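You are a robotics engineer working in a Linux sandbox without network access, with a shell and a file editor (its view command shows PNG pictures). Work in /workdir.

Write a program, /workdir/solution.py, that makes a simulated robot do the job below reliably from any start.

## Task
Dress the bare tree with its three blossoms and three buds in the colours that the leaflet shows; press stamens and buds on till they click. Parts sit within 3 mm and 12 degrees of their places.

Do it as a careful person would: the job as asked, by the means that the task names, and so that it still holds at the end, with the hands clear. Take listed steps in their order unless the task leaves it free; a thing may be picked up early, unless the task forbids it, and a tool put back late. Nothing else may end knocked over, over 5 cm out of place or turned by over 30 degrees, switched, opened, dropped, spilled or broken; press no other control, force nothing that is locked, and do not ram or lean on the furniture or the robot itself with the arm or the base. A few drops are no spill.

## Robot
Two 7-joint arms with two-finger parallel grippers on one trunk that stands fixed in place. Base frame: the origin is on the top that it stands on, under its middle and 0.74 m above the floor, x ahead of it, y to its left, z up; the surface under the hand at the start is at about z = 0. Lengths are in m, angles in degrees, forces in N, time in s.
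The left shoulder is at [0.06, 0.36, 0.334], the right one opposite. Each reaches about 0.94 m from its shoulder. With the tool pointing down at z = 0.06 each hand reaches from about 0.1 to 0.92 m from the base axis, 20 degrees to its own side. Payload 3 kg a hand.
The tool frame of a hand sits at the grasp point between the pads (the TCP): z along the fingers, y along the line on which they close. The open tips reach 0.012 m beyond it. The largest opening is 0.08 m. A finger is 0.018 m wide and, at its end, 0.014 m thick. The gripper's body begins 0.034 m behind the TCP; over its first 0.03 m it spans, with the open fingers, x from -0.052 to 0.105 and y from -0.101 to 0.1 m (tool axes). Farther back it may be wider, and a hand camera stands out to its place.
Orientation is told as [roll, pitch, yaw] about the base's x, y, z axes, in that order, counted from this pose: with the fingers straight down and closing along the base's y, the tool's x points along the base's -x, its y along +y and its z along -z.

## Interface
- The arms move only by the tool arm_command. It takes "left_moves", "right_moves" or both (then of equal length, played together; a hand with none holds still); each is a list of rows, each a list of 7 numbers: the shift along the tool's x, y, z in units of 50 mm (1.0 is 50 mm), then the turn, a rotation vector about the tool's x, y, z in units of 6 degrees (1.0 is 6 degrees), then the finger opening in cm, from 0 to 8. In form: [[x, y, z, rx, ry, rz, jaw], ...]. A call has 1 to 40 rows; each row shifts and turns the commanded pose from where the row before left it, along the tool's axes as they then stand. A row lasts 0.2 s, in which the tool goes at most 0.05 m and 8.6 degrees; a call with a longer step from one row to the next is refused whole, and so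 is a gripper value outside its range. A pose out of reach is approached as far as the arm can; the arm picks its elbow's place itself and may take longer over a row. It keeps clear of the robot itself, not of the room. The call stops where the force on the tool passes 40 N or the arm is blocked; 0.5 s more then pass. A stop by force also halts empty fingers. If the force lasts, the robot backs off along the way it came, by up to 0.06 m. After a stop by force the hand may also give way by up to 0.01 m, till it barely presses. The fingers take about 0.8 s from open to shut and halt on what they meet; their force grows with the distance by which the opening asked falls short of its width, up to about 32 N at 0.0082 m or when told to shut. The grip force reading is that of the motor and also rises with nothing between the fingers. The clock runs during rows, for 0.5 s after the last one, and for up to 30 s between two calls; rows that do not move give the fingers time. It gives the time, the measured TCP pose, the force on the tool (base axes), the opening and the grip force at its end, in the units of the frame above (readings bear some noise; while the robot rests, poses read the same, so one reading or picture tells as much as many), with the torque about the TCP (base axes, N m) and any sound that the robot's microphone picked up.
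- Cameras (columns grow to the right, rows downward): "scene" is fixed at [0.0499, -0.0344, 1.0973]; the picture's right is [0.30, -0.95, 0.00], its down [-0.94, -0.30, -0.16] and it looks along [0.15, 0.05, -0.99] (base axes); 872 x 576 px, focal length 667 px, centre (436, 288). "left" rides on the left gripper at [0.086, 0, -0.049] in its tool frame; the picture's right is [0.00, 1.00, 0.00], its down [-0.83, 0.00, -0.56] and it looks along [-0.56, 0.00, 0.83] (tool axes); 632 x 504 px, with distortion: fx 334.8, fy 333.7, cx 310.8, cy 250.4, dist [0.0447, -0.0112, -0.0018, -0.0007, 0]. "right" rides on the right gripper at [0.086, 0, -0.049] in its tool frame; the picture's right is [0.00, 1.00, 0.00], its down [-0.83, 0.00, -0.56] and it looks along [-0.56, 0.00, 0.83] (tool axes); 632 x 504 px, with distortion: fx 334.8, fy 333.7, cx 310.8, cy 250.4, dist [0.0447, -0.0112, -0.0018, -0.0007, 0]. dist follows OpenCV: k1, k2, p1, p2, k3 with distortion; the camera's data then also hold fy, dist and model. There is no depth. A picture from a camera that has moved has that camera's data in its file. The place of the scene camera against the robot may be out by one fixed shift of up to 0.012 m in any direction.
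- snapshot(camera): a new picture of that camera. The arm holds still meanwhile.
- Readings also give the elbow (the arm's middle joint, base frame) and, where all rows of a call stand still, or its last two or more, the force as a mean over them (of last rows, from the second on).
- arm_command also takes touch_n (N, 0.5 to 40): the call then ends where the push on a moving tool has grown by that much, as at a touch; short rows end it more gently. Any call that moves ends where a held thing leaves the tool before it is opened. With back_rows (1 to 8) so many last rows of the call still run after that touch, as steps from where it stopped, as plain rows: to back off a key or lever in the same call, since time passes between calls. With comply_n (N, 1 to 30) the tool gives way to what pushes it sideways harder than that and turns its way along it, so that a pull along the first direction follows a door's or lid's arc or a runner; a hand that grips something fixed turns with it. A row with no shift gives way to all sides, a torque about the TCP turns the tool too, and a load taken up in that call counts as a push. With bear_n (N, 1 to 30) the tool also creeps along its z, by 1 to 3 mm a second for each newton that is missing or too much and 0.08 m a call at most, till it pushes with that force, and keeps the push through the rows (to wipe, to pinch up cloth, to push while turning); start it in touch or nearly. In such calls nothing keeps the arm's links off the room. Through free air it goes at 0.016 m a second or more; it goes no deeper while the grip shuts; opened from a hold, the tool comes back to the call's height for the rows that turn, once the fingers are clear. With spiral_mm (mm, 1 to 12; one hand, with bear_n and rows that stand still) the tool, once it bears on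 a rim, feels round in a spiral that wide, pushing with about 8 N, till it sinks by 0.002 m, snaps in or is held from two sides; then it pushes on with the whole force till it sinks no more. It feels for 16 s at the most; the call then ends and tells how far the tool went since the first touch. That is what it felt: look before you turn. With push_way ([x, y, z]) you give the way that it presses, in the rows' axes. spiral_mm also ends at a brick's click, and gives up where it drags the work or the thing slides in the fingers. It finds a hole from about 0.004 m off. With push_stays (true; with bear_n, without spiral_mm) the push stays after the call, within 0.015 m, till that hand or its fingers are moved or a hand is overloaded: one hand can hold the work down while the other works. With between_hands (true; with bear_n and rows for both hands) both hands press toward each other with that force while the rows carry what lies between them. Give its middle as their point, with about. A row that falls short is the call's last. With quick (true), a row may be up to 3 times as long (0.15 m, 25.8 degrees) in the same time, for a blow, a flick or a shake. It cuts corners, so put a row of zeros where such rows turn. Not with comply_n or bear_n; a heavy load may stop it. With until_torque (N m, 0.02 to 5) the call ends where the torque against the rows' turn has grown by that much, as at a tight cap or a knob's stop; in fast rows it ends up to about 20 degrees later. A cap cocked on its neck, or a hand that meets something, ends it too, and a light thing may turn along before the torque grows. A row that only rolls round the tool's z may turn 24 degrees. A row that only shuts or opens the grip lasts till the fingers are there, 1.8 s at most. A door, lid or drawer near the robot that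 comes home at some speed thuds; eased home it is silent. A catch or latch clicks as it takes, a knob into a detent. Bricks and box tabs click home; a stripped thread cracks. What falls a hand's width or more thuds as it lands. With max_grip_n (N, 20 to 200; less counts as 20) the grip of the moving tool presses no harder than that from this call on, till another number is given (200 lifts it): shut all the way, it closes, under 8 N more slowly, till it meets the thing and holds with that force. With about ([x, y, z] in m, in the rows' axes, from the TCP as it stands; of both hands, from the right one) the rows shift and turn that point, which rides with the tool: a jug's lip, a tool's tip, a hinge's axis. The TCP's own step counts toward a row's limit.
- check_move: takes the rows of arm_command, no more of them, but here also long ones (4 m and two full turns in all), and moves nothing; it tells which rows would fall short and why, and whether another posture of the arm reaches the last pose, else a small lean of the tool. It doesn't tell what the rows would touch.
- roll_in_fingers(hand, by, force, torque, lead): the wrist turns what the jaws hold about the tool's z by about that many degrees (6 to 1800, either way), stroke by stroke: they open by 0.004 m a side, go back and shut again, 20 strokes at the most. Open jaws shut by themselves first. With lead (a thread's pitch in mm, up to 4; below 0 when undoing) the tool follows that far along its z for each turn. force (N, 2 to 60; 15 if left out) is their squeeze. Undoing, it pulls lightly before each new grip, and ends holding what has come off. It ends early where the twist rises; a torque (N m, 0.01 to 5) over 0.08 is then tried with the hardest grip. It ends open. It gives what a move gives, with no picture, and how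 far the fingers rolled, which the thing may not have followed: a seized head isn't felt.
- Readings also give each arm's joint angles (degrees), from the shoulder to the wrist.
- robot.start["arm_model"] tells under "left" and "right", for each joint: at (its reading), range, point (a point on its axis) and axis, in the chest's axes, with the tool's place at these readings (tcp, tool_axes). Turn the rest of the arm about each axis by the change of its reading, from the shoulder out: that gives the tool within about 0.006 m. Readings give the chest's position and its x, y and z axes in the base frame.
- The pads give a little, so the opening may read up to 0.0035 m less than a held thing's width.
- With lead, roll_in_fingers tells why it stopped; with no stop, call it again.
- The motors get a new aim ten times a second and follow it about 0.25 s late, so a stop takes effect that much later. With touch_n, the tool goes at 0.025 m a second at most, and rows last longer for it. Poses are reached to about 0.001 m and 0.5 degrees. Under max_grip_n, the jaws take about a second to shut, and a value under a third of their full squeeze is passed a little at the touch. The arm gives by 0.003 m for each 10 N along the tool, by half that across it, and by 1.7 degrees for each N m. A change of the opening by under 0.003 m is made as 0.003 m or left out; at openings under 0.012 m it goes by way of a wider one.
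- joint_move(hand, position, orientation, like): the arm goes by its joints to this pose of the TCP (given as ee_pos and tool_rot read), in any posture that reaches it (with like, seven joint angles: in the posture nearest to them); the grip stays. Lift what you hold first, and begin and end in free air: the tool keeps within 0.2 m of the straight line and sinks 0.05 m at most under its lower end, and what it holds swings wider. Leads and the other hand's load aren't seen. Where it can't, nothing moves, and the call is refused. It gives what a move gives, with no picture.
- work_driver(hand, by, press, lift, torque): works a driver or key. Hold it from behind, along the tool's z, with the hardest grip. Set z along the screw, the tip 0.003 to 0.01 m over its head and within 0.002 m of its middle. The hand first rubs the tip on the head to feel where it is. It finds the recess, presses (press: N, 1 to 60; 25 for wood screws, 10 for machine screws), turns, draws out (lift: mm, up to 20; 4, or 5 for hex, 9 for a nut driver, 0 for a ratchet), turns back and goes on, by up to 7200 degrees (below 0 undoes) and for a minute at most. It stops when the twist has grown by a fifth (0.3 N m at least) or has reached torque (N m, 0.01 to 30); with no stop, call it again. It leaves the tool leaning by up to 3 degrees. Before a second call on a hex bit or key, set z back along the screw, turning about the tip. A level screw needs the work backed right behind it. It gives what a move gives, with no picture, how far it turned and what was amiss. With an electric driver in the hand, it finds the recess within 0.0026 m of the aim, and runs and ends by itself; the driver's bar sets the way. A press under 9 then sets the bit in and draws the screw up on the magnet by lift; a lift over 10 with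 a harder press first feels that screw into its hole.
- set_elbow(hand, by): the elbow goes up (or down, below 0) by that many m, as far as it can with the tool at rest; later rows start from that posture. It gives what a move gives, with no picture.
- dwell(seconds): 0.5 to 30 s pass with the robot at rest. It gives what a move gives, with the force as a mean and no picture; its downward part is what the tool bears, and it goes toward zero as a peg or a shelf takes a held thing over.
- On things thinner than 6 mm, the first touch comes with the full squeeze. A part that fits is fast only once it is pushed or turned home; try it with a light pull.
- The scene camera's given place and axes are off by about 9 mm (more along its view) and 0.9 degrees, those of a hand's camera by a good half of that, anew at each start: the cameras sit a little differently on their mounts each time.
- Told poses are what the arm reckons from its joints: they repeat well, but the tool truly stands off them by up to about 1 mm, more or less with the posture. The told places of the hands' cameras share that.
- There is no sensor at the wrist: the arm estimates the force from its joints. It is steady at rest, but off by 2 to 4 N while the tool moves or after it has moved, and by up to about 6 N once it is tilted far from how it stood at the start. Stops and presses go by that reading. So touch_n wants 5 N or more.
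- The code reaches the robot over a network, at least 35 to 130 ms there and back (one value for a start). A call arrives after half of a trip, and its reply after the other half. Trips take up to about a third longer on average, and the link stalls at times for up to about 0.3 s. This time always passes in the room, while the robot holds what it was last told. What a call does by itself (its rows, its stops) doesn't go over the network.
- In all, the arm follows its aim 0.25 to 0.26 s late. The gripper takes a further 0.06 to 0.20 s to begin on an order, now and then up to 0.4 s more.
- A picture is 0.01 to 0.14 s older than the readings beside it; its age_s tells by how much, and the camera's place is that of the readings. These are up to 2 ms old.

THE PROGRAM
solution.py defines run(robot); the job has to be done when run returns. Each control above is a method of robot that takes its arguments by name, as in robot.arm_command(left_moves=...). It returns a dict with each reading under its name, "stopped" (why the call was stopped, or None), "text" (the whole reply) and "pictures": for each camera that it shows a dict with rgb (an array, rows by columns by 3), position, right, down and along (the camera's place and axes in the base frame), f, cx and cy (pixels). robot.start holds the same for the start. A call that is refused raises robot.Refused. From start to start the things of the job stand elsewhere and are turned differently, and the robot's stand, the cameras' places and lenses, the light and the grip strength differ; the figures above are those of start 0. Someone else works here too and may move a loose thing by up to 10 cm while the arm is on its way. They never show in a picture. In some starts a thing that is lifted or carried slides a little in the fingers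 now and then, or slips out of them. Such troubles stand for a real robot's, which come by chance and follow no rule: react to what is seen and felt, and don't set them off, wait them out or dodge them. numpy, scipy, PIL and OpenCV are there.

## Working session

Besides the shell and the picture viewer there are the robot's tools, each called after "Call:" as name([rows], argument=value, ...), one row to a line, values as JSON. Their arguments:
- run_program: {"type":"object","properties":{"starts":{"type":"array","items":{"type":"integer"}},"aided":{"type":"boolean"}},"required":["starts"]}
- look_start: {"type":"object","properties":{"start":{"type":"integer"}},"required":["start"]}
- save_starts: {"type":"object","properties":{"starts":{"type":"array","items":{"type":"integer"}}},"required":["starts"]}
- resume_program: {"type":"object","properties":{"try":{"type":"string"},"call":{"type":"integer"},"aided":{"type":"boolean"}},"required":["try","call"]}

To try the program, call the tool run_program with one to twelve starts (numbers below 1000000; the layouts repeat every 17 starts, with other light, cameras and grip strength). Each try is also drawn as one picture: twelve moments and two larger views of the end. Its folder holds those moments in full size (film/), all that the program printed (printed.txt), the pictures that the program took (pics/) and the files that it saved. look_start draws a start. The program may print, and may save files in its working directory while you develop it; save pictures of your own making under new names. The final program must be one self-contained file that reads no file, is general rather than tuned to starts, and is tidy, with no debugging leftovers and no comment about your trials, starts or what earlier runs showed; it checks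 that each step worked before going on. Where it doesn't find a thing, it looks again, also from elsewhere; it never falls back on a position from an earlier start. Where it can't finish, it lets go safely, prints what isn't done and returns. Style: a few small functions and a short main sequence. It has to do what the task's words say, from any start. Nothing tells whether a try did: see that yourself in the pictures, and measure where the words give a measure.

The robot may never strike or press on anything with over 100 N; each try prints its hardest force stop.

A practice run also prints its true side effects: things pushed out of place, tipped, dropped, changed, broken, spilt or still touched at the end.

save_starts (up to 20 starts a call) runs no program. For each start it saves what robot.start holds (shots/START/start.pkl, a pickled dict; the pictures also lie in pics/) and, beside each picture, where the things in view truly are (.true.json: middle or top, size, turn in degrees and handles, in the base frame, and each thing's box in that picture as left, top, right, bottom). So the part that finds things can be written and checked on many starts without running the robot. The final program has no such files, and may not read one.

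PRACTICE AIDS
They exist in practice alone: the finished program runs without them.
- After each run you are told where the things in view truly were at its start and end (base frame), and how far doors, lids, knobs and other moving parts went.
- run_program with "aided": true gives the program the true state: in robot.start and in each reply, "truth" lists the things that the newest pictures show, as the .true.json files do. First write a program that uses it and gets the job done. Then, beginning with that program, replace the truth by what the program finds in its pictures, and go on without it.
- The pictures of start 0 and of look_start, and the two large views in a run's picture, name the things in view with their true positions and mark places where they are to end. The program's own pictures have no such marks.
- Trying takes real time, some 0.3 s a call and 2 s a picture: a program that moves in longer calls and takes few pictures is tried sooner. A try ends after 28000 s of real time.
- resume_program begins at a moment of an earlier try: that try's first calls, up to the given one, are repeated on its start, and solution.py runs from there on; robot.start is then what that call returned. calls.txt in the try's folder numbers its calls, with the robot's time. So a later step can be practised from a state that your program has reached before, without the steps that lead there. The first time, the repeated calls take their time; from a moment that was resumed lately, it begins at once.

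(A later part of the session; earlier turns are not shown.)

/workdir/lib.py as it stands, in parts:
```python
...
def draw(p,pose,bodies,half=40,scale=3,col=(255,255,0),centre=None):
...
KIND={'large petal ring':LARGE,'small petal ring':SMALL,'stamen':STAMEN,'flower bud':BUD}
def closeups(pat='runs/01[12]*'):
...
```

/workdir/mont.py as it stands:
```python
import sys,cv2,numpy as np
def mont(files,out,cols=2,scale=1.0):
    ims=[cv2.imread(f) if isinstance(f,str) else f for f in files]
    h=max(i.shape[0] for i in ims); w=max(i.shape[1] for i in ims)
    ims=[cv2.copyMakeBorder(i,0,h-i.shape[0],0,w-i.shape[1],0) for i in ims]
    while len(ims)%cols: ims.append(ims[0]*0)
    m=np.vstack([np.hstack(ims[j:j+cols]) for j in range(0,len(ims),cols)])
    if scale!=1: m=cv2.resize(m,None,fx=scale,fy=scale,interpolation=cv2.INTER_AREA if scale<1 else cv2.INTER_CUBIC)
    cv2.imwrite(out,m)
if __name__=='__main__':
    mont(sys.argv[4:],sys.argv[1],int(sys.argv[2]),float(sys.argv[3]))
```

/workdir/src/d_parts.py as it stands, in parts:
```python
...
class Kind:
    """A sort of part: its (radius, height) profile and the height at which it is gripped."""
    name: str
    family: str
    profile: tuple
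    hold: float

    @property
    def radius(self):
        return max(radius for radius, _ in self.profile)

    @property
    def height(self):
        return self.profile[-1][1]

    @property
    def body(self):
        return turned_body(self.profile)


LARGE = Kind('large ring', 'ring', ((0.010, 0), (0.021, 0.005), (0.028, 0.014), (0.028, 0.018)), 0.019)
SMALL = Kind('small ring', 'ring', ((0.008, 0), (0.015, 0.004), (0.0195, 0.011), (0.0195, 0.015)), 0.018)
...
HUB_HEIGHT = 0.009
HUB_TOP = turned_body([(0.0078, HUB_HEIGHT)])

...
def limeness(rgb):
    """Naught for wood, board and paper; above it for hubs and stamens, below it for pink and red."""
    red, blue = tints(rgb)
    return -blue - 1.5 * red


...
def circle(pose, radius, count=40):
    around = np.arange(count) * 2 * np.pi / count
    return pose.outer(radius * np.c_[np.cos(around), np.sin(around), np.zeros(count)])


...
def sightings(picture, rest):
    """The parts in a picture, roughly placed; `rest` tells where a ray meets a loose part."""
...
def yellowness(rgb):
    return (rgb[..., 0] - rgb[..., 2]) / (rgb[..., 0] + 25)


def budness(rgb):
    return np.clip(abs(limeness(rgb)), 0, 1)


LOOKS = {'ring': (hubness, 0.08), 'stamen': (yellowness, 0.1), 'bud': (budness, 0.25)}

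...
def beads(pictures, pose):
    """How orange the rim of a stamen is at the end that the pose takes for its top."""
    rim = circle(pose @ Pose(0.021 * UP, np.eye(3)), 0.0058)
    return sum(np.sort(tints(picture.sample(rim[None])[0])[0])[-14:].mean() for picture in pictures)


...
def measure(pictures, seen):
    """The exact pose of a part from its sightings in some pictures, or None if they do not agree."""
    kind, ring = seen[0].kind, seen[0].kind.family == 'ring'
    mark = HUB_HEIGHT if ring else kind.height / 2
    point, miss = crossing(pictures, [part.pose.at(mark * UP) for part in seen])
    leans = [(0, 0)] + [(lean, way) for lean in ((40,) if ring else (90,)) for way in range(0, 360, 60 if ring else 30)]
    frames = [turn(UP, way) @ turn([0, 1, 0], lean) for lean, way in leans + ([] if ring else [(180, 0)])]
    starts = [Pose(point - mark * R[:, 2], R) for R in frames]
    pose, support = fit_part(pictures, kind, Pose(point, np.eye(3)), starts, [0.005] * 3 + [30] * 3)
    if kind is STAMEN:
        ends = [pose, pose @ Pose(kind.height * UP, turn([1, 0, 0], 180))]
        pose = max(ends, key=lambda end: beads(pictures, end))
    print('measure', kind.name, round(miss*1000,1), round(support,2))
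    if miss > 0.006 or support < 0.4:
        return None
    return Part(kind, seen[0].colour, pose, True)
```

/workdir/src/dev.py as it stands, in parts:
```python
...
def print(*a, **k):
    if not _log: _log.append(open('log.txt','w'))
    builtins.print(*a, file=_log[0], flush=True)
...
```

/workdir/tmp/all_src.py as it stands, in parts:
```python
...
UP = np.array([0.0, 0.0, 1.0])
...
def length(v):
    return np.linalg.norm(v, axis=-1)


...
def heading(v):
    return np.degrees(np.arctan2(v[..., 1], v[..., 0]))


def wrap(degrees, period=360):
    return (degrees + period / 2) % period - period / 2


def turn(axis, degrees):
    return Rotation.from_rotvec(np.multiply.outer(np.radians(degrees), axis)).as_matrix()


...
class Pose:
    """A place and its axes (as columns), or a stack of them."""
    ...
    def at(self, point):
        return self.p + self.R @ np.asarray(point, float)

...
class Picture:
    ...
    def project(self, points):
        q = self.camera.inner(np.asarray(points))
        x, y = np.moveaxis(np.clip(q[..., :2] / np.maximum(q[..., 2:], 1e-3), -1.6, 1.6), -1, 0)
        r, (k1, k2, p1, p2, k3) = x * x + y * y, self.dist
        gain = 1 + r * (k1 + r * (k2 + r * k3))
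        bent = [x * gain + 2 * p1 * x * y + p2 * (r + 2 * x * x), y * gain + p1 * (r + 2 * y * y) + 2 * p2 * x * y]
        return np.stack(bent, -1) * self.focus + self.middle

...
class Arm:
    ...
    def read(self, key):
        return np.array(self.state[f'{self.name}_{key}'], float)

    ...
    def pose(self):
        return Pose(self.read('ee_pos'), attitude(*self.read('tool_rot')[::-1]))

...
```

```bash
cd /workdir && grep -h -i "heard" runs/00[67]*/printed.txt | cut -c1-250 | head -5; python - <<'E'
s=open('src/d_parts.py').read()
old=s[s.index("LARGE = Kind"):s.index("HUB_TOP =")]
new='''LARGE = Kind('large ring', 'ring', ((0.010, 0), (0.021, 0.005), (0.028, 0.014), (0.028, 0.018)), 0.019, 0.017)
SMALL = Kind('small ring', 'ring', ((0.008, 0), (0.015, 0.004), (0.0195, 0.011), (0.0195, 0.015)), 0.018, 0.014)
STAMEN = Kind('stamen', 'stamen', ((0.0069, 0), (0.0068, 0.0218)), 0.021, 0.016)
BUD = Kind('bud', 'bud', ((0.0074, 0), (0.0096, 0.004), (0.0104, 0.008), (0.0106, 0.016), (0.0083, 0.024),
                          (0.0021, 0.0307)), 0.018, 0.017)
HUB_HEIGHT = 0.0082
'''
s=s.replace(old,new).replace("    hold: float\n","    hold: float\n    side_hold: float\n").replace("profile and the height at which it is gripped.","profile and the heights at which it is gripped, standing or lying.")
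s=s.replace("return (rgb[..., 0] - rgb[..., 2]) / (rgb[..., 0] + 25)","return (rgb[..., 0] - rgb[..., 2]) / (rgb[..., 0].mean(1, keepdims=True) + 20)")
s=s.replace("    return np.clip(abs(limeness(rgb)), 0, 1)",'''    """Pink or green, with the seam between the two closed up."""
    return cv2.morphologyEx(np.clip(abs(limeness(rgb)), 0, 1.2), cv2.MORPH_CLOSE, np.ones((1, 9)))''').replace("(yellowness, 0.1)","(yellowness, 0.12)")
s=s.replace("    print('measure', kind.name, round(miss*1000,1), round(support,2))\n","    print('measure', kind.name, round(miss*1000,1), round(support,2))\n").replace("support < 0.4:","support < 0.5:")
open('src/d_parts.py','w').write(s)
E
cat > t.py <<'E'
from lib import *
import lib,time
lib.print=lambda *a:None
ims=[];t0=time.time()
for s,w,P,t in closeups():
    k=KIND[t['name']]
    if k.family=='ring': continue
    seen=[min([a for a in sightings(p,w.rest) if a.kind.family==k.family],key=lambda a:length(a.middle-t['centre']),default=None) for p in P]
    m=measure(P,seen)
    if not m: print(s,k.name,'FAIL'); continue
    b=[beads(P,e) for e in(m.pose,m.pose@Pose(k.height*UP,turn([1,0,0],180)))]
    print(s,k.name,((m.middle-t['centre'])*1000).round(1),round(m.tilt),t['tilt'],round(wrap(heading(m.pose.axis)-t['yaw']+90)),round(b[0]-b[1],2) if k is STAMEN else '',end=' | ')
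    im=draw(P[0],m.pose,[k.body],centre=t['centre'],scale=2,half=42); uv=(P[0].project(m.pose.at([0,0,k.height]))-P[0].project(t['centre']))*2+84
    cv2.circle(im,tuple(uv.astype(int)),3,(255,0,0),-1); ims.append(im)
print(time.time()-t0)
mont(ims,'tmp/m.png',9,1)
E
python t.py
```

```text
PUSH 0.012 [-0.4  0.5 -8.3] [-5.6, -6.4, 12.0] None ['heard', 'truth', 'pictures'] None
21 stamen [ 0.3  0.2 -0.4] 93 90 179 0.41 | 21 bud [-0.7  1.2  0.3] 90 90 -180  | 21 stamen [ 0.2  0.7 -0.7] 88 90 0 0.41 | 21 bud [-1.7 -0.6  1.5] 91 90 1  | 21 stamen [-0.5  0.6 -0.1] 93 90 91 0.17 | 21 bud [-0.2  0.3 -0.6] 91 90 110  | 27 stamen [-0.3  1.1  0.9] 89 90 90 0.42 | 27 stamen [-0.7  0.4  0.8] 99 90 0 0.33 | 27 stamen [0.5 0.3 0.4] 84 90 89 0.35 | 27 bud [-0.2  0.6  0.1] 91 90 86  | 27 bud [-0.9 -0.3 -0.3] 92 90 0  | 27 bud [-0.2  0.2  0.4] 94 90 87  | 31 bud [-0.4 -0.3  1. ] 94 90 180  | 31 bud [-1.3 -0.2  1.2] 91 90 180  | 31 bud [ 0.2 -1.   1.7] 93 90 0  | 31 stamen [-1.2 -1.   0.9] 87 90 91 0.42 | 31 stamen [-0.1 -0.9  0.4] 87 90 -180 0.38 | 31 stamen [-1.1 -0.2  1.1] 86 90 1 0.34 | 37 bud [0.1 0.2 0.3] 89 90 95  | 37 stamen [1.2 1.  0.3] 89 90 35 0.34 | 37 stamen [-0.8 -0.1 -1.3] 86 90 19 0.39 | 37 bud [1.  1.2 1. ] 90 90 62  | 37 stamen [-0.7  1.4 -0.9] 175 180 43 0.06 | 37 bud [1.2 0.3 0.3] 97 90 112  | 40 bud [ 0.7 -0.1  1. ] 89 90 -1  | 40 stamen [ 0.3  0.1 -0.4] 86 90 -1 0.33 | 40 stamen [ 0.1 -0.3  1.3] 89 90 179 0.43 | 40 stamen [ 0.2 -0.1  0.6] 84 90 1 0.32 | 40 bud [ 0.3 -1.   1.1] 88 90 178  | 40 bud [ 0.7 -0.5  0.6] 92 90 29  | 43 bud [-1.2  0.1  1.4] 89 90 0  | 43 bud [-1.2 -0.9  0.5] 91 90 179  | 43 stamen [-0.9 -1.2  0.8] 86 90 -179 0.41 | 43 stamen [-1.3 -1.6  0.4] 87 90 180 0.41 | 43 bud [-0.5 -0.8  1.4] 91 90 179  | 4.392575979232788
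```

View /workdir/tmp/m.png

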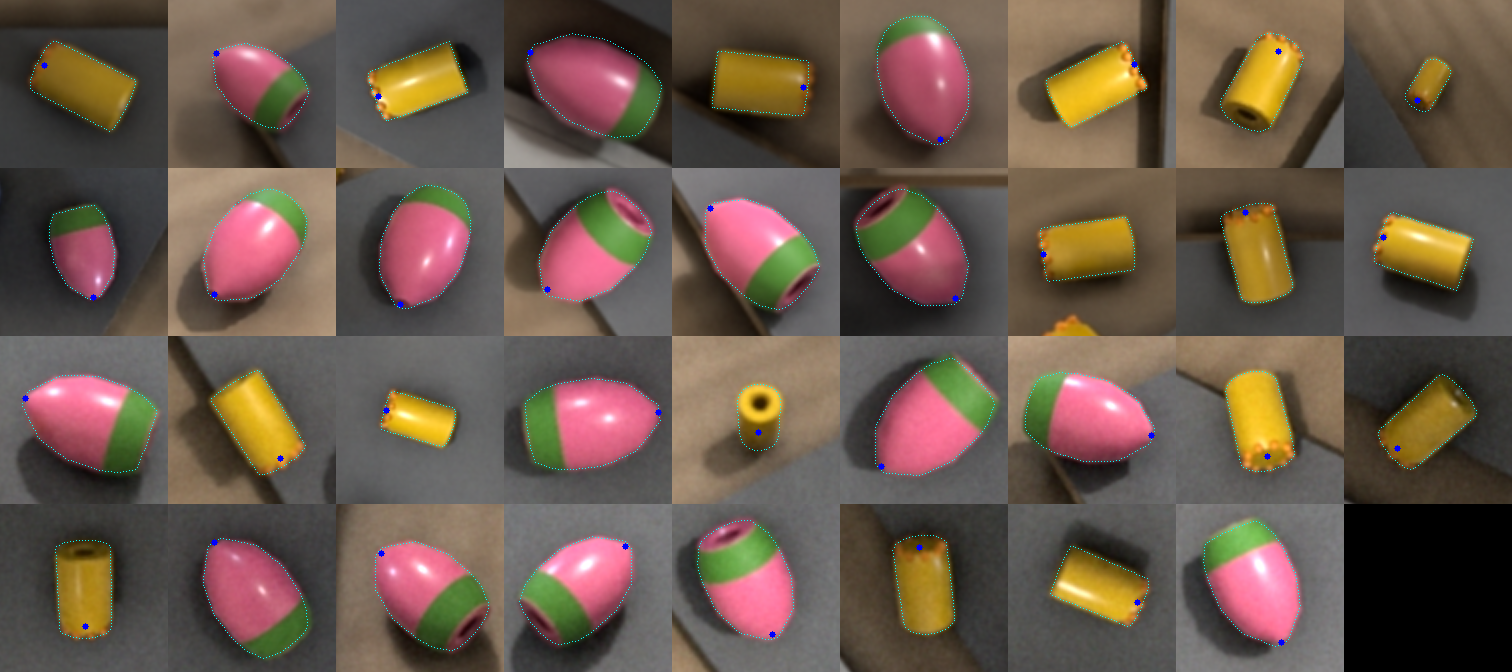

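```bash
cd /workdir && ls && wc -l src/*.py && cat mk.sh && cat src/a_base.py
```

```text
base.py
cal.py
exp1.py
exp2.py
exp3.py
exp4.py
exp5.py
geo.py
lib.py
mk.sh
mont.py
pics
runs
sheet.py
shots
show.py
solution.py
src
start0
t.py
tmp
  300 src/a_base.py
  168 src/b_fit.py
   57 src/c_scene.py
  179 src/d_parts.py
   32 src/dev.py
  205 src/e_world.py
  111 src/f_look.py
 1052 total
#!/bin/bash
cat src/[a-z]_*.py src/dev.py $1 > solution.py && python -c "import ast;ast.parse(open('solution.py').read())" && wc -l solution.py
"""Dress the blossom tree as its leaflet shows.

The hand cameras survey the table, read the leaflet and are calibrated on the pot's gravel.
Each part is then stood upright on a free spot if need be, gripped from above, measured in
the fingers and put on its peg; stamens and buds are pressed till they click.
Lengths are in metres and angles in degrees.
"""
import functools
import itertools
from dataclasses import dataclass, replace

import cv2
import numpy as np
from scipy.optimize import least_squares
from scipy.spatial.transform import Rotation

UP = np.array([0.0, 0.0, 1.0])
TOOL_DOWN = np.diag([-1.0, 1.0, -1.0])
CAMERA_AT = np.array([0.086, 0.0, -0.049])
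CAMERA_LOOKS = np.array([-0.5625, 0.0, 0.8268])
TIP = 0.012


class Trouble(Exception):
    """A step did not work out; the caller looks again and tries anew."""


# ---------------------------------------------------------------- geometry

def unit(v):
    v = np.asarray(v, float)
    return v / np.linalg.norm(v, axis=-1, keepdims=True)


def length(v):
    return np.linalg.norm(v, axis=-1)


def angle(a, b):
    return np.degrees(np.arccos(np.clip(np.sum(unit(a) * unit(b), -1), -1, 1)))


def heading(v):
    return np.degrees(np.arctan2(v[..., 1], v[..., 0]))


def wrap(degrees, period=360):
    return (degrees + period / 2) % period - period / 2


def turn(axis, degrees):
    return Rotation.from_rotvec(np.multiply.outer(np.radians(degrees), axis)).as_matrix()


def attitude(yaw, pitch=0.0, roll=0.0):
    """Tool axes; a positive pitch raises the camera's side of the hand."""
    angles = np.stack(np.broadcast_arrays(roll, pitch, yaw), -1)
    return Rotation.from_euler('xyz', angles, degrees=True).as_matrix() @ TOOL_DOWN


def frame_along(axis):
    """Axes whose z lies along the given one, by the shortest turn from upright."""
    hinge = np.cross(UP, axis) + [1e-9, 0, 0]
    return turn(unit(hinge), angle(UP, axis))


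def grid(*values):
    return np.stack(np.meshgrid(*values, indexing='ij'), -1).astype(float)


def table(*values):
    return grid(*values).reshape(-1, len(values))


def span(half, step):
    return step * np.arange(-round(half / step), round(half / step) + 1)


@dataclass
class Pose:
    """A place and its axes (as columns), or a stack of them."""
    p: np.ndarray
    R: np.ndarray

    def __getitem__(self, index):
        return Pose(self.p[index], self.R[index])

    def outer(self, points):
        return np.asarray(points) @ np.swapaxes(self.R, -1, -2) + self.p[..., None, :]

    def moved(self, change):
        """Shifted by change[:3] and turned by the rotation vector change[3:], in its own axes."""
        return Pose(self.at(change[:3]), self.R @ Rotation.from_rotvec(change[3:6]).as_matrix())

    def at(self, point):
        return self.p + self.R @ np.asarray(point, float)

    def inner(self, points):
        return (points - self.p) @ self.R

    def __matmul__(self, other):
        return Pose(self.p + (self.R @ other.p[..., None])[..., 0], self.R @ other.R)

    @property
    def inverse(self):
        back = np.swapaxes(self.R, -1, -2)
        return Pose(-(back @ self.p[..., None])[..., 0], back)

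    @property
    def axis(self):
        return self.R[..., 2]

    def shifted(self, by):
        return Pose(self.p + by, self.R)

    def backed(self, distance):
        return self.shifted(-distance * self.axis)


def stack(poses):
    return Pose(np.array([a.p for a in poses]), np.array([a.R for a in poses]))


def aimed_at(target, distance, R):
    """The tool pose with these axes whose camera sees the target from that far."""
    return Pose(target - np.asarray(distance)[..., None] * (R @ CAMERA_LOOKS) - R @ CAMERA_AT, R)


class Picture:
    """One picture with its camera; `mount` corrects the told place and axes of that camera."""

    def __init__(self, data, mount=np.zeros(6), gains=1):
        self.rgb = cv2.GaussianBlur(np.asarray(data['rgb'], np.float32), (0, 0), 0.6) * gains
        self.focus = np.array([data['f'], data.get('fy', data['f'])])
        self.middle = np.array([data['cx'], data['cy']])
        self.dist = np.array(data.get('dist', np.zeros(5)), float)
        axes = np.column_stack([data['right'], data['down'], data['along']])
        self.told = Pose(np.array(data['position']), Rotation.from_matrix(axes).as_matrix())
        self.camera = self.told.moved(mount)

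    def project(self, points):
        q = self.camera.inner(np.asarray(points))
        x, y = np.moveaxis(np.clip(q[..., :2] / np.maximum(q[..., 2:], 1e-3), -1.6, 1.6), -1, 0)
        r, (k1, k2, p1, p2, k3) = x * x + y * y, self.dist
        gain = 1 + r * (k1 + r * (k2 + r * k3))
        bent = [x * gain + 2 * p1 * x * y + p2 * (r + 2 * x * x), y * gain + p1 * (r + 2 * y * y) + 2 * p2 * x * y]
        return np.stack(bent, -1) * self.focus + self.middle

    def bearings(self, pixels):
        """Rays through the pixels, in the camera's axes."""
        flat = (np.asarray(pixels, float).reshape(-1, 1, 2) - self.middle) / self.focus
        flat = cv2.undistortPoints(flat, np.eye(3), self.dist)[:, 0]
        return np.c_[flat, np.ones(len(flat))]

    def meet(self, bearings, height):
        rays = bearings @ self.camera.R.T
        return self.camera.p + rays * ((height - self.camera.p[2]) / np.minimum(rays[:, 2:], -1e-3))

    def on_level(self, pixels, height):
        return self.meet(self.bearings(pixels), height)

    def shows(self, pixels, margin=2):
        return np.all((pixels > margin) & (pixels < np.array(self.rgb.shape[1::-1]) - 1 - margin), -1)

    def sample(self, points):
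        """The colours at a two-dimensional array of places."""
        return lookup(self.rgb, self.project(points))


def lookup(image, pixels):
    return cv2.remap(image, pixels.astype(np.float32), None, cv2.INTER_LINEAR, borderMode=cv2.BORDER_REPLICATE)


# ---------------------------------------------------------------- arms

class Chain:
    """The joints of one arm, from the robot's own model; all methods take stacks."""

    def __init__(self, start, name):
        model = start['arm_model'][name]
        chest = Pose(np.array(start['chest position']), np.array(start['chest axes']).T)
        self.rest = np.array(model['at'])
        self.low, self.high = np.array(model['range']).T
        self.points = chest.outer(model['point'])
        self.axes = unit(model['axis']) @ chest.R.T
        self.tool = Pose(chest.at(model['tcp']), chest.R @ np.array(model['tool_axes']).T)
        self.shoulder = self.points[0]
        self.sense = np.sign(self.axes[0, 2])

    def forward(self, joints):
        """Joint places, joint axes and tool poses."""
        R, shift, points, axes = np.tile(np.eye(3), (len(joints), 1, 1)), np.zeros((len(joints), 3)), [], []
        for point, axis, change in zip(self.points, self.axes, (joints - self.rest).T):
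            points.append(R @ point + shift)
            axes.append(R @ axis)
            R = R @ turn(axis, change)
            shift = points[-1] - R @ point
        return np.stack(points, 1), np.stack(axes, 1), Pose(R @ self.tool.p + shift, R @ self.tool.R)

    def guess(self, poses):
        bearing = heading(poses.backed(0.2).p - self.shoulder)
        twist = self.sense * (bearing - heading(poses.R[..., 1]) + 90)
        middle = (self.low[6] + self.high[6]) / 2
        joints = np.tile([0.0, 5, 0, 135, 0, 45, 0], (len(bearing), 1))
        joints[:, 0], joints[:, 6] = self.sense * bearing, middle + wrap(twist - middle)
        return joints

    def solve(self, poses, seed=None):
        """Joint angles with the elbow up and away from the limits, and whether they reach."""
        joints = self.guess(poses) if seed is None else np.array(np.broadcast_to(seed, (len(poses.p), 7)))
        tidy = np.array([0, 0, 1.0, 0, 0.4, 0, 0]) * 1e-4
        for step in range(40):
            points, axes, tool = self.forward(joints)
            twist = Rotation.from_matrix(poses.R @ tool.R.transpose(0, 2, 1)).as_rotvec()
            miss = np.c_[poses.p - tool.p, 0.3 * twist]
            slope = np.concatenate([np.cross(axes, tool.p[:, None] - points), 0.3 * axes], 2)
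            over = joints - np.clip(joints, self.low + 12, self.high - 12)
            limit, ease = 2e-3 * (over != 0), 1.0 if step < 30 else 0.01
            stiff = ease * (tidy + limit) + 1e-3
            pull = (slope @ miss[..., None])[..., 0] - ease * np.radians(tidy * joints + limit * over)
            normal = slope @ slope.transpose(0, 2, 1) + stiff[:, None] * np.eye(7)
            change = np.degrees(np.linalg.solve(normal, pull[..., None])[..., 0])
            change /= np.maximum(1, abs(change).max(1, keepdims=True) / 20)
            joints = np.clip(joints + change, self.low + 3, self.high - 3)
        return joints, length(miss) < 0.001


class Arm:
    """Commands for one hand. `state` is the newest reply, which both arms share."""

    def __init__(self, robot, name, state):
        self.robot, self.name, self.state = robot, name, state
        self.chain = Chain(robot.start, name)
        self.side = np.sign(self.chain.shoulder[1])
        self.aim, self.jaw, self.load = self.pose, self.width, None
        self.mount, self.gains = np.zeros(6), 1

    def read(self, key):
        return np.array(self.state[f'{self.name}_{key}'], float)

    @property
    def pose(self):
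        return Pose(self.read('ee_pos'), attitude(*self.read('tool_rot')[::-1]))

    @property
    def joints(self):
        return self.read('joint angles')

    @property
    def width(self):
        return float(self.read('width'))

    def arrived(self, goal):
        now = self.pose
        return length(now.p - goal.p) < 0.004 and max(angle(now.R.T, goal.R.T)) < 3

    def note(self, reply, goal):
        self.state.update(reply, heard=reply.get('heard'))
        self.aim = goal if not reply['stopped'] and self.arrived(goal) else self.pose

    def command(self, rows, goal, **options):
        moves = [[*map(float, row), float(np.clip(self.jaw * 100, 0, 8))] for row in rows]
        self.note(self.robot.arm_command(**{f'{self.name}_moves': moves}, **options), goal)

    def glide(self, goal, step=0.012, **options):
        """Move along a straight line; tells whether the tool got there."""
        start = self.aim
        twist = Rotation.from_matrix(start.R.T @ goal.R).as_rotvec(degrees=True)
        count = int(np.clip(np.ceil(max(length(goal.p - start.p) / step, length(twist) / 4)), 1, 40))
        rows = []
        for i in range(count):
            R = start.R @ Rotation.from_rotvec(twist * i / count, degrees=True).as_matrix()
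            rows.append([*(R.T @ (goal.p - start.p) / count / 0.05), *(twist / count / 6)])
        self.command(rows, goal, **options)
        return not self.state['stopped'] and self.arrived(goal)

    def swing(self, goal, joints):
        """Move by the joints; tells whether the tool got there."""
        angles = Rotation.from_matrix(goal.R @ TOOL_DOWN).as_euler('xyz', degrees=True)
        try:
            reply = self.robot.joint_move(hand=self.name, position=goal.p.tolist(),
                                          orientation=angles.tolist(), like=joints.tolist())
        except self.robot.Refused:
            return False
        self.note(reply, goal)
        return not reply['stopped'] and self.arrived(goal)

    def set_jaw(self, width):
        self.jaw = width
        self.command([np.zeros(6)], self.aim)

    def snap(self):
        return self.robot.snapshot(camera=self.name)['pictures'][self.name]

    def develop(self, shot):
        return Picture(shot, self.mount, self.gains)

    def look(self):
        return self.develop(self.snap())
```

```bash
cd /workdir && cat src/b_fit.py src/c_scene.py
```

```text
# ---------------------------------------------------------------- fitting shapes to pictures

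def tints(rgb):
    """Red and blue against green, as logarithms that shade leaves nearly alone."""
    red, green, blue = np.moveaxis(np.log(rgb + 6), -1, 0)
    return red - green, blue - green


def blueness(rgb):
    red, blue = tints(rgb)
    return blue - red


def greenness(rgb):
    return -np.maximum(*tints(rgb))


def turned_body(profile):
    """Points on a body of revolution about z, from (radius, height) pairs."""
    radius, height = np.repeat(profile, 48, 0).T
    around = np.tile(np.arange(48) * np.pi / 24, len(profile))
    return np.c_[radius * np.cos(around), radius * np.sin(around), height]


def corners(half):
    return table([-1, 1], [-1, 1], [-1, 1]) * half


def outline(picture, points):
    """Evenly spread places on the silhouette of a convex body, and their outward normals."""
    pixels = picture.project(points)
    hull = cv2.convexHull(pixels.astype(np.float32), returnPoints=False)[:, 0]
    chords = pixels[np.roll(hull, -1)] - pixels[hull] + 1e-9
    run = np.r_[0, np.cumsum(length(chords))]
    stops = np.linspace(0, run[-1], int(np.clip(run[-1] / 1.5, 12, 240)), endpoint=False)
    k = np.searchsorted(run, stops, 'right') - 1
    share = ((stops - run[k]) / length(chords[k]))[:, None]
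    return points[hull[k]] * (1 - share) + points[np.roll(hull, -1)[k]] * share, unit(chords[k, ::-1] * [1, -1])


def edges(picture, score, pixels, normals, reach):
    """How far along each normal the score falls most steeply, and by how much."""
    steps = span(reach + 2, 0.5)
    values = score(lookup(picture.rgb, pixels[:, None] + steps[:, None] * normals[:, None]))
    falls = values[:, :-6] - values[:, 6:]
    k, i = np.argmax(falls[:, 1:-1], 1) + 1, np.arange(len(pixels))
    before, fall, after = falls[i, k - 1], falls[i, k], falls[i, k + 1]
    fine = np.clip((before - after) / np.minimum(before - 2 * fall + after, -1e-6), -2, 2) / 4
    return steps[3:-3][k] + fine, np.where(picture.shows(pixels), fall, 0)


def fit_outline(pictures, bodies, score, contrast, start, spread, reaches=(8, 5, 3, 2, 1.5)):
    """Move a thing made of convex bodies till its silhouette lies on the score's edges.

    `spread` is the likely error of `start` along and about its own axes. Gives the pose and
    the share of the silhouette that found an edge.
    """
    change, prior = np.zeros(6), np.diag(1 / np.r_[spread[:3], np.radians(spread[3:])].clip(1e-7) ** 2)
    for reach in reaches:
        pose, slopes, gaps, seen = start.moved(change), [], [], []
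        nudged = stack([start.moved(change + 1e-5 * step) for step in np.eye(6)])
        for picture, body in itertools.product(pictures, bodies):
            points, normals = outline(picture, pose.outer(body))
            pixels = picture.project(points)
            gap, fall = edges(picture, score, pixels, normals, reach)
            motion = picture.project(nudged.outer(pose.inner(points))) - pixels
            slopes.append((np.sum(motion * normals, -1).T / 1e-5)[fall > contrast])
            gaps.append(gap[fall > contrast])
            seen.append(picture.shows(pixels).sum())
        slope, gap, step = np.concatenate(slopes), np.concatenate(gaps), np.zeros(6)
        for _ in range(4):
            weighted = 0.5 * slope.T / (1 + ((gap - slope @ step) / (0.3 * reach)) ** 2)
            step = np.linalg.solve(weighted @ slope + prior, weighted @ gap - prior @ change)
        change = change + step
    return start.moved(change), np.sum(abs(gap - slope @ step) < 0.8) / max(sum(seen), 20)


# ---------------------------------------------------------------- the tree

GRAVEL_HALF = np.array([0.057, 0.122, 0.0])
GRAVEL_LEVEL = 0.046


def level_pose(x, y, z, yaw=0.0):
    return Pose(np.array([x, y, z], float), turn(UP, yaw))


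def in_plain_view(picture, pixels):
    """Which pixels lie in the picture and off the open fingers."""
    return picture.shows(pixels) & ((pixels[..., 1] < 365) | (abs(pixels[..., 0] - picture.middle[0]) < 125))


def top_view(picture, places):
    """The colours on a grid of places, and which of them are in plain view."""
    pixels = picture.project(places)
    return lookup(picture.rgb, pixels), in_plain_view(picture, pixels)


def best_rectangle(evidence, places, half, yaws):
    """The level pose of the rectangle that has most evidence inside and least around it."""
    step = places[1, 0, 0] - places[0, 0, 0]
    offsets = grid(*[span(length(half) + 0.03, step)] * 2, [0])[:, :, 0]
    found = []
    for yaw in yaws:
        beyond = np.max(abs(offsets @ turn(UP, yaw))[..., :2] - half[:2], -1)
        inside, around = beyond < 0, (beyond > 0) & (beyond < 0.03)
        response = cv2.filter2D(evidence, -1, inside / inside.sum() - around / around.sum(),
                                borderType=cv2.BORDER_CONSTANT)
        found.append((response.max(), yaw, *places.reshape(-1, 3)[response.argmax()]))
    response, yaw, *place = max(found)
    return level_pose(*place, yaw), response


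def find_pot(pictures):
    """The pose of the speckled gravel bed, or None."""
    places = grid(span(0.36, 0.002) + 0.35, span(0.55, 0.002), [GRAVEL_LEVEL])[:, :, 0]
    speckled, seen = 0, 0.01
    for picture in pictures:
        colours, shown = top_view(picture, places)
        light = np.log(colours.sum(-1) + 20)
        grain = cv2.medianBlur(abs(light - cv2.blur(light, (5, 5))), 5)
        speckled, seen = speckled + (grain > 0.05) * shown, seen + shown
    pot, response = best_rectangle(speckled / seen, places, GRAVEL_HALF, range(-90, 90, 5))
    return pot if response > 0.3 else None


def fit_pot(pictures, pot):
    return fit_outline(pictures, [corners(GRAVEL_HALF)], lambda rgb: -blueness(rgb), 0.2, pot,
                       [0.02, 0.02, 0, 0, 0, 5], (24, 16, 10, 6, 3, 2))


def pebbles(picture, pot, margin=0.015):
    """Bearings and descriptors of marks on the gravel."""
    places = pot.outer(grid(*[span(half + margin, 0.0004) for half in GRAVEL_HALF[:2]], [0])[:, :, 0])
    colours, shown = top_view(picture, places)
    grey = np.clip(colours.mean(-1), 0, 255).astype(np.uint8)
    marks, descriptors = cv2.SIFT_create(contrastThreshold=0.03).detectAndCompute(grey, shown.astype(np.uint8))
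    if len(marks) < 10:
        return np.zeros((0, 3)), np.zeros((0, 128), np.float32)
    return picture.bearings(picture.project(lookup(places, cv2.KeyPoint_convert(marks)[None])[0])), descriptors


def pair_up(first, second):
    pairs = cv2.BFMatcher().knnMatch(first, second, k=2) if min(len(first), len(second)) > 1 else []
    return np.array([(a.queryIdx, a.trainIdx) for a, b in pairs if a.distance < 0.7 * b.distance], int).reshape(-1, 2).T


def calibrate(pictures, pot):
    """The camera's mount and the gravel's level that make all views of the gravel agree."""
    marks, links = [pebbles(picture, pot) for picture in pictures], []
    for (one, (rays, signs)), (two, (others, counter)) in itertools.combinations(zip(pictures, marks), 2):
        i, k = pair_up(signs, counter)
        if len(i) >= 15:
            flat = [1000 * picture.meet(b, pot.p[2])[:, :2] for picture, b in ((one, rays[i]), (two, others[k]))]
            agree = cv2.findHomography(*flat, cv2.RANSAC, 0.5)[1][:, 0] > 0
            links += [(one, rays[i][agree], two, others[k][agree])] if agree.sum() >= 12 else []
    if len(links) < 6:
        raise Trouble('the gravel is not seen well enough to calibrate a camera')

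    def gaps(x):
        for picture in pictures:
            picture.camera = picture.told.moved(x)
        return np.concatenate([one.meet(a, x[6]) - two.meet(b, x[6]) for one, a, two, b in links])[:, :2].ravel()

    best = least_squares(gaps, np.r_[np.zeros(6), pot.p[2]], loss='soft_l1', f_scale=0.0003, x_scale=0.001).x
    gaps(best)
    return best[:6], best[6]

# ---------------------------------------------------------------- board and leaflet

BOARD_HALF = np.array([0.15, 0.38, 0.0])
BOARD_LEVEL = 0.009
PANEL_LEVEL = 0.059
PANEL_SCALE = 0.548
PAGE = turn([0, 1, 0], -60)


def blobs(mask, least, closing=1):
    """The convex hulls of the mask's patches that cover at least so many pixels."""
    mask = cv2.morphologyEx(mask.astype(np.uint8), cv2.MORPH_CLOSE, np.ones((closing, closing)))
    hulls = map(cv2.convexHull, cv2.findContours(mask, cv2.RETR_EXTERNAL, cv2.CHAIN_APPROX_SIMPLE)[0])
    return [hull for hull in hulls if cv2.contourArea(hull) >= least]


def middle_of(hull):
    moments = cv2.moments(hull)
    return np.array([moments['m10'], moments['m01']]) / moments['m00']


def find_board(pictures, pot):
    """The pose of the grey board under the pot."""
    places = grid(span(0.3, 0.005) + pot.p[0], span(0.65, 0.005) + pot.p[1], [BOARD_LEVEL])[:, :, 0]
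    grey, seen = 0, 0.01
    for picture in pictures:
        colours, shown = top_view(picture, places)
        grey, seen = grey + (blueness(colours) > -0.3) * shown, seen + shown
    board = best_rectangle(grey / seen, places, BOARD_HALF, heading(pot.R[:, 0]) + span(6, 3))[0]
    return fit_outline(pictures, [corners(BOARD_HALF)], blueness, 0.1, board, [0.02, 0.02, 0, 0, 0, 3], (16, 8, 4, 2))[0]


def grey_balance(pictures, board):
    """Gains that make the board look neutral to the camera that took these pictures."""
    places = board.outer(table(span(0.13, 0.01), np.r_[span(0.09, 0.01) - 0.26, span(0.09, 0.01) + 0.26], [0]))
    views = [top_view(picture, places[None]) for picture in pictures]
    colours = np.concatenate([colours[shown] for colours, shown in views]) + 1
    return np.median(colours[:, 1:2] / colours, 0).astype(np.float32)


def fit_panel(pictures, start):
    frame = corners([0.0342, 0.0685, 0]) @ PAGE.T
    return fit_outline(pictures, [frame], lambda rgb: -np.log(rgb[..., 0] + 6), 0.4, start,
                       [0.02, 0.02, 0.002, 0, 0, 10], (14, 9, 5, 3, 2, 1.5))


def find_panel(pictures, pot):
    """The level pose at the middle of the leaflet's blue-framed view from above, or None."""
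    fits = []
    for picture in pictures:
        for hull in blobs(blueness(picture.rgb) > 0.2, 1200, 9):
            place = picture.on_level(middle_of(hull), PANEL_LEVEL)[0]
            if pot.inner(place)[0] > 0.1 and picture.shows(hull).all():
                fits.append(fit_panel([picture], Pose(place, pot.R)))
    panel, support = max(fits, key=lambda fit: fit[1], default=(None, 0))
    return panel if support > 0.6 else None
```

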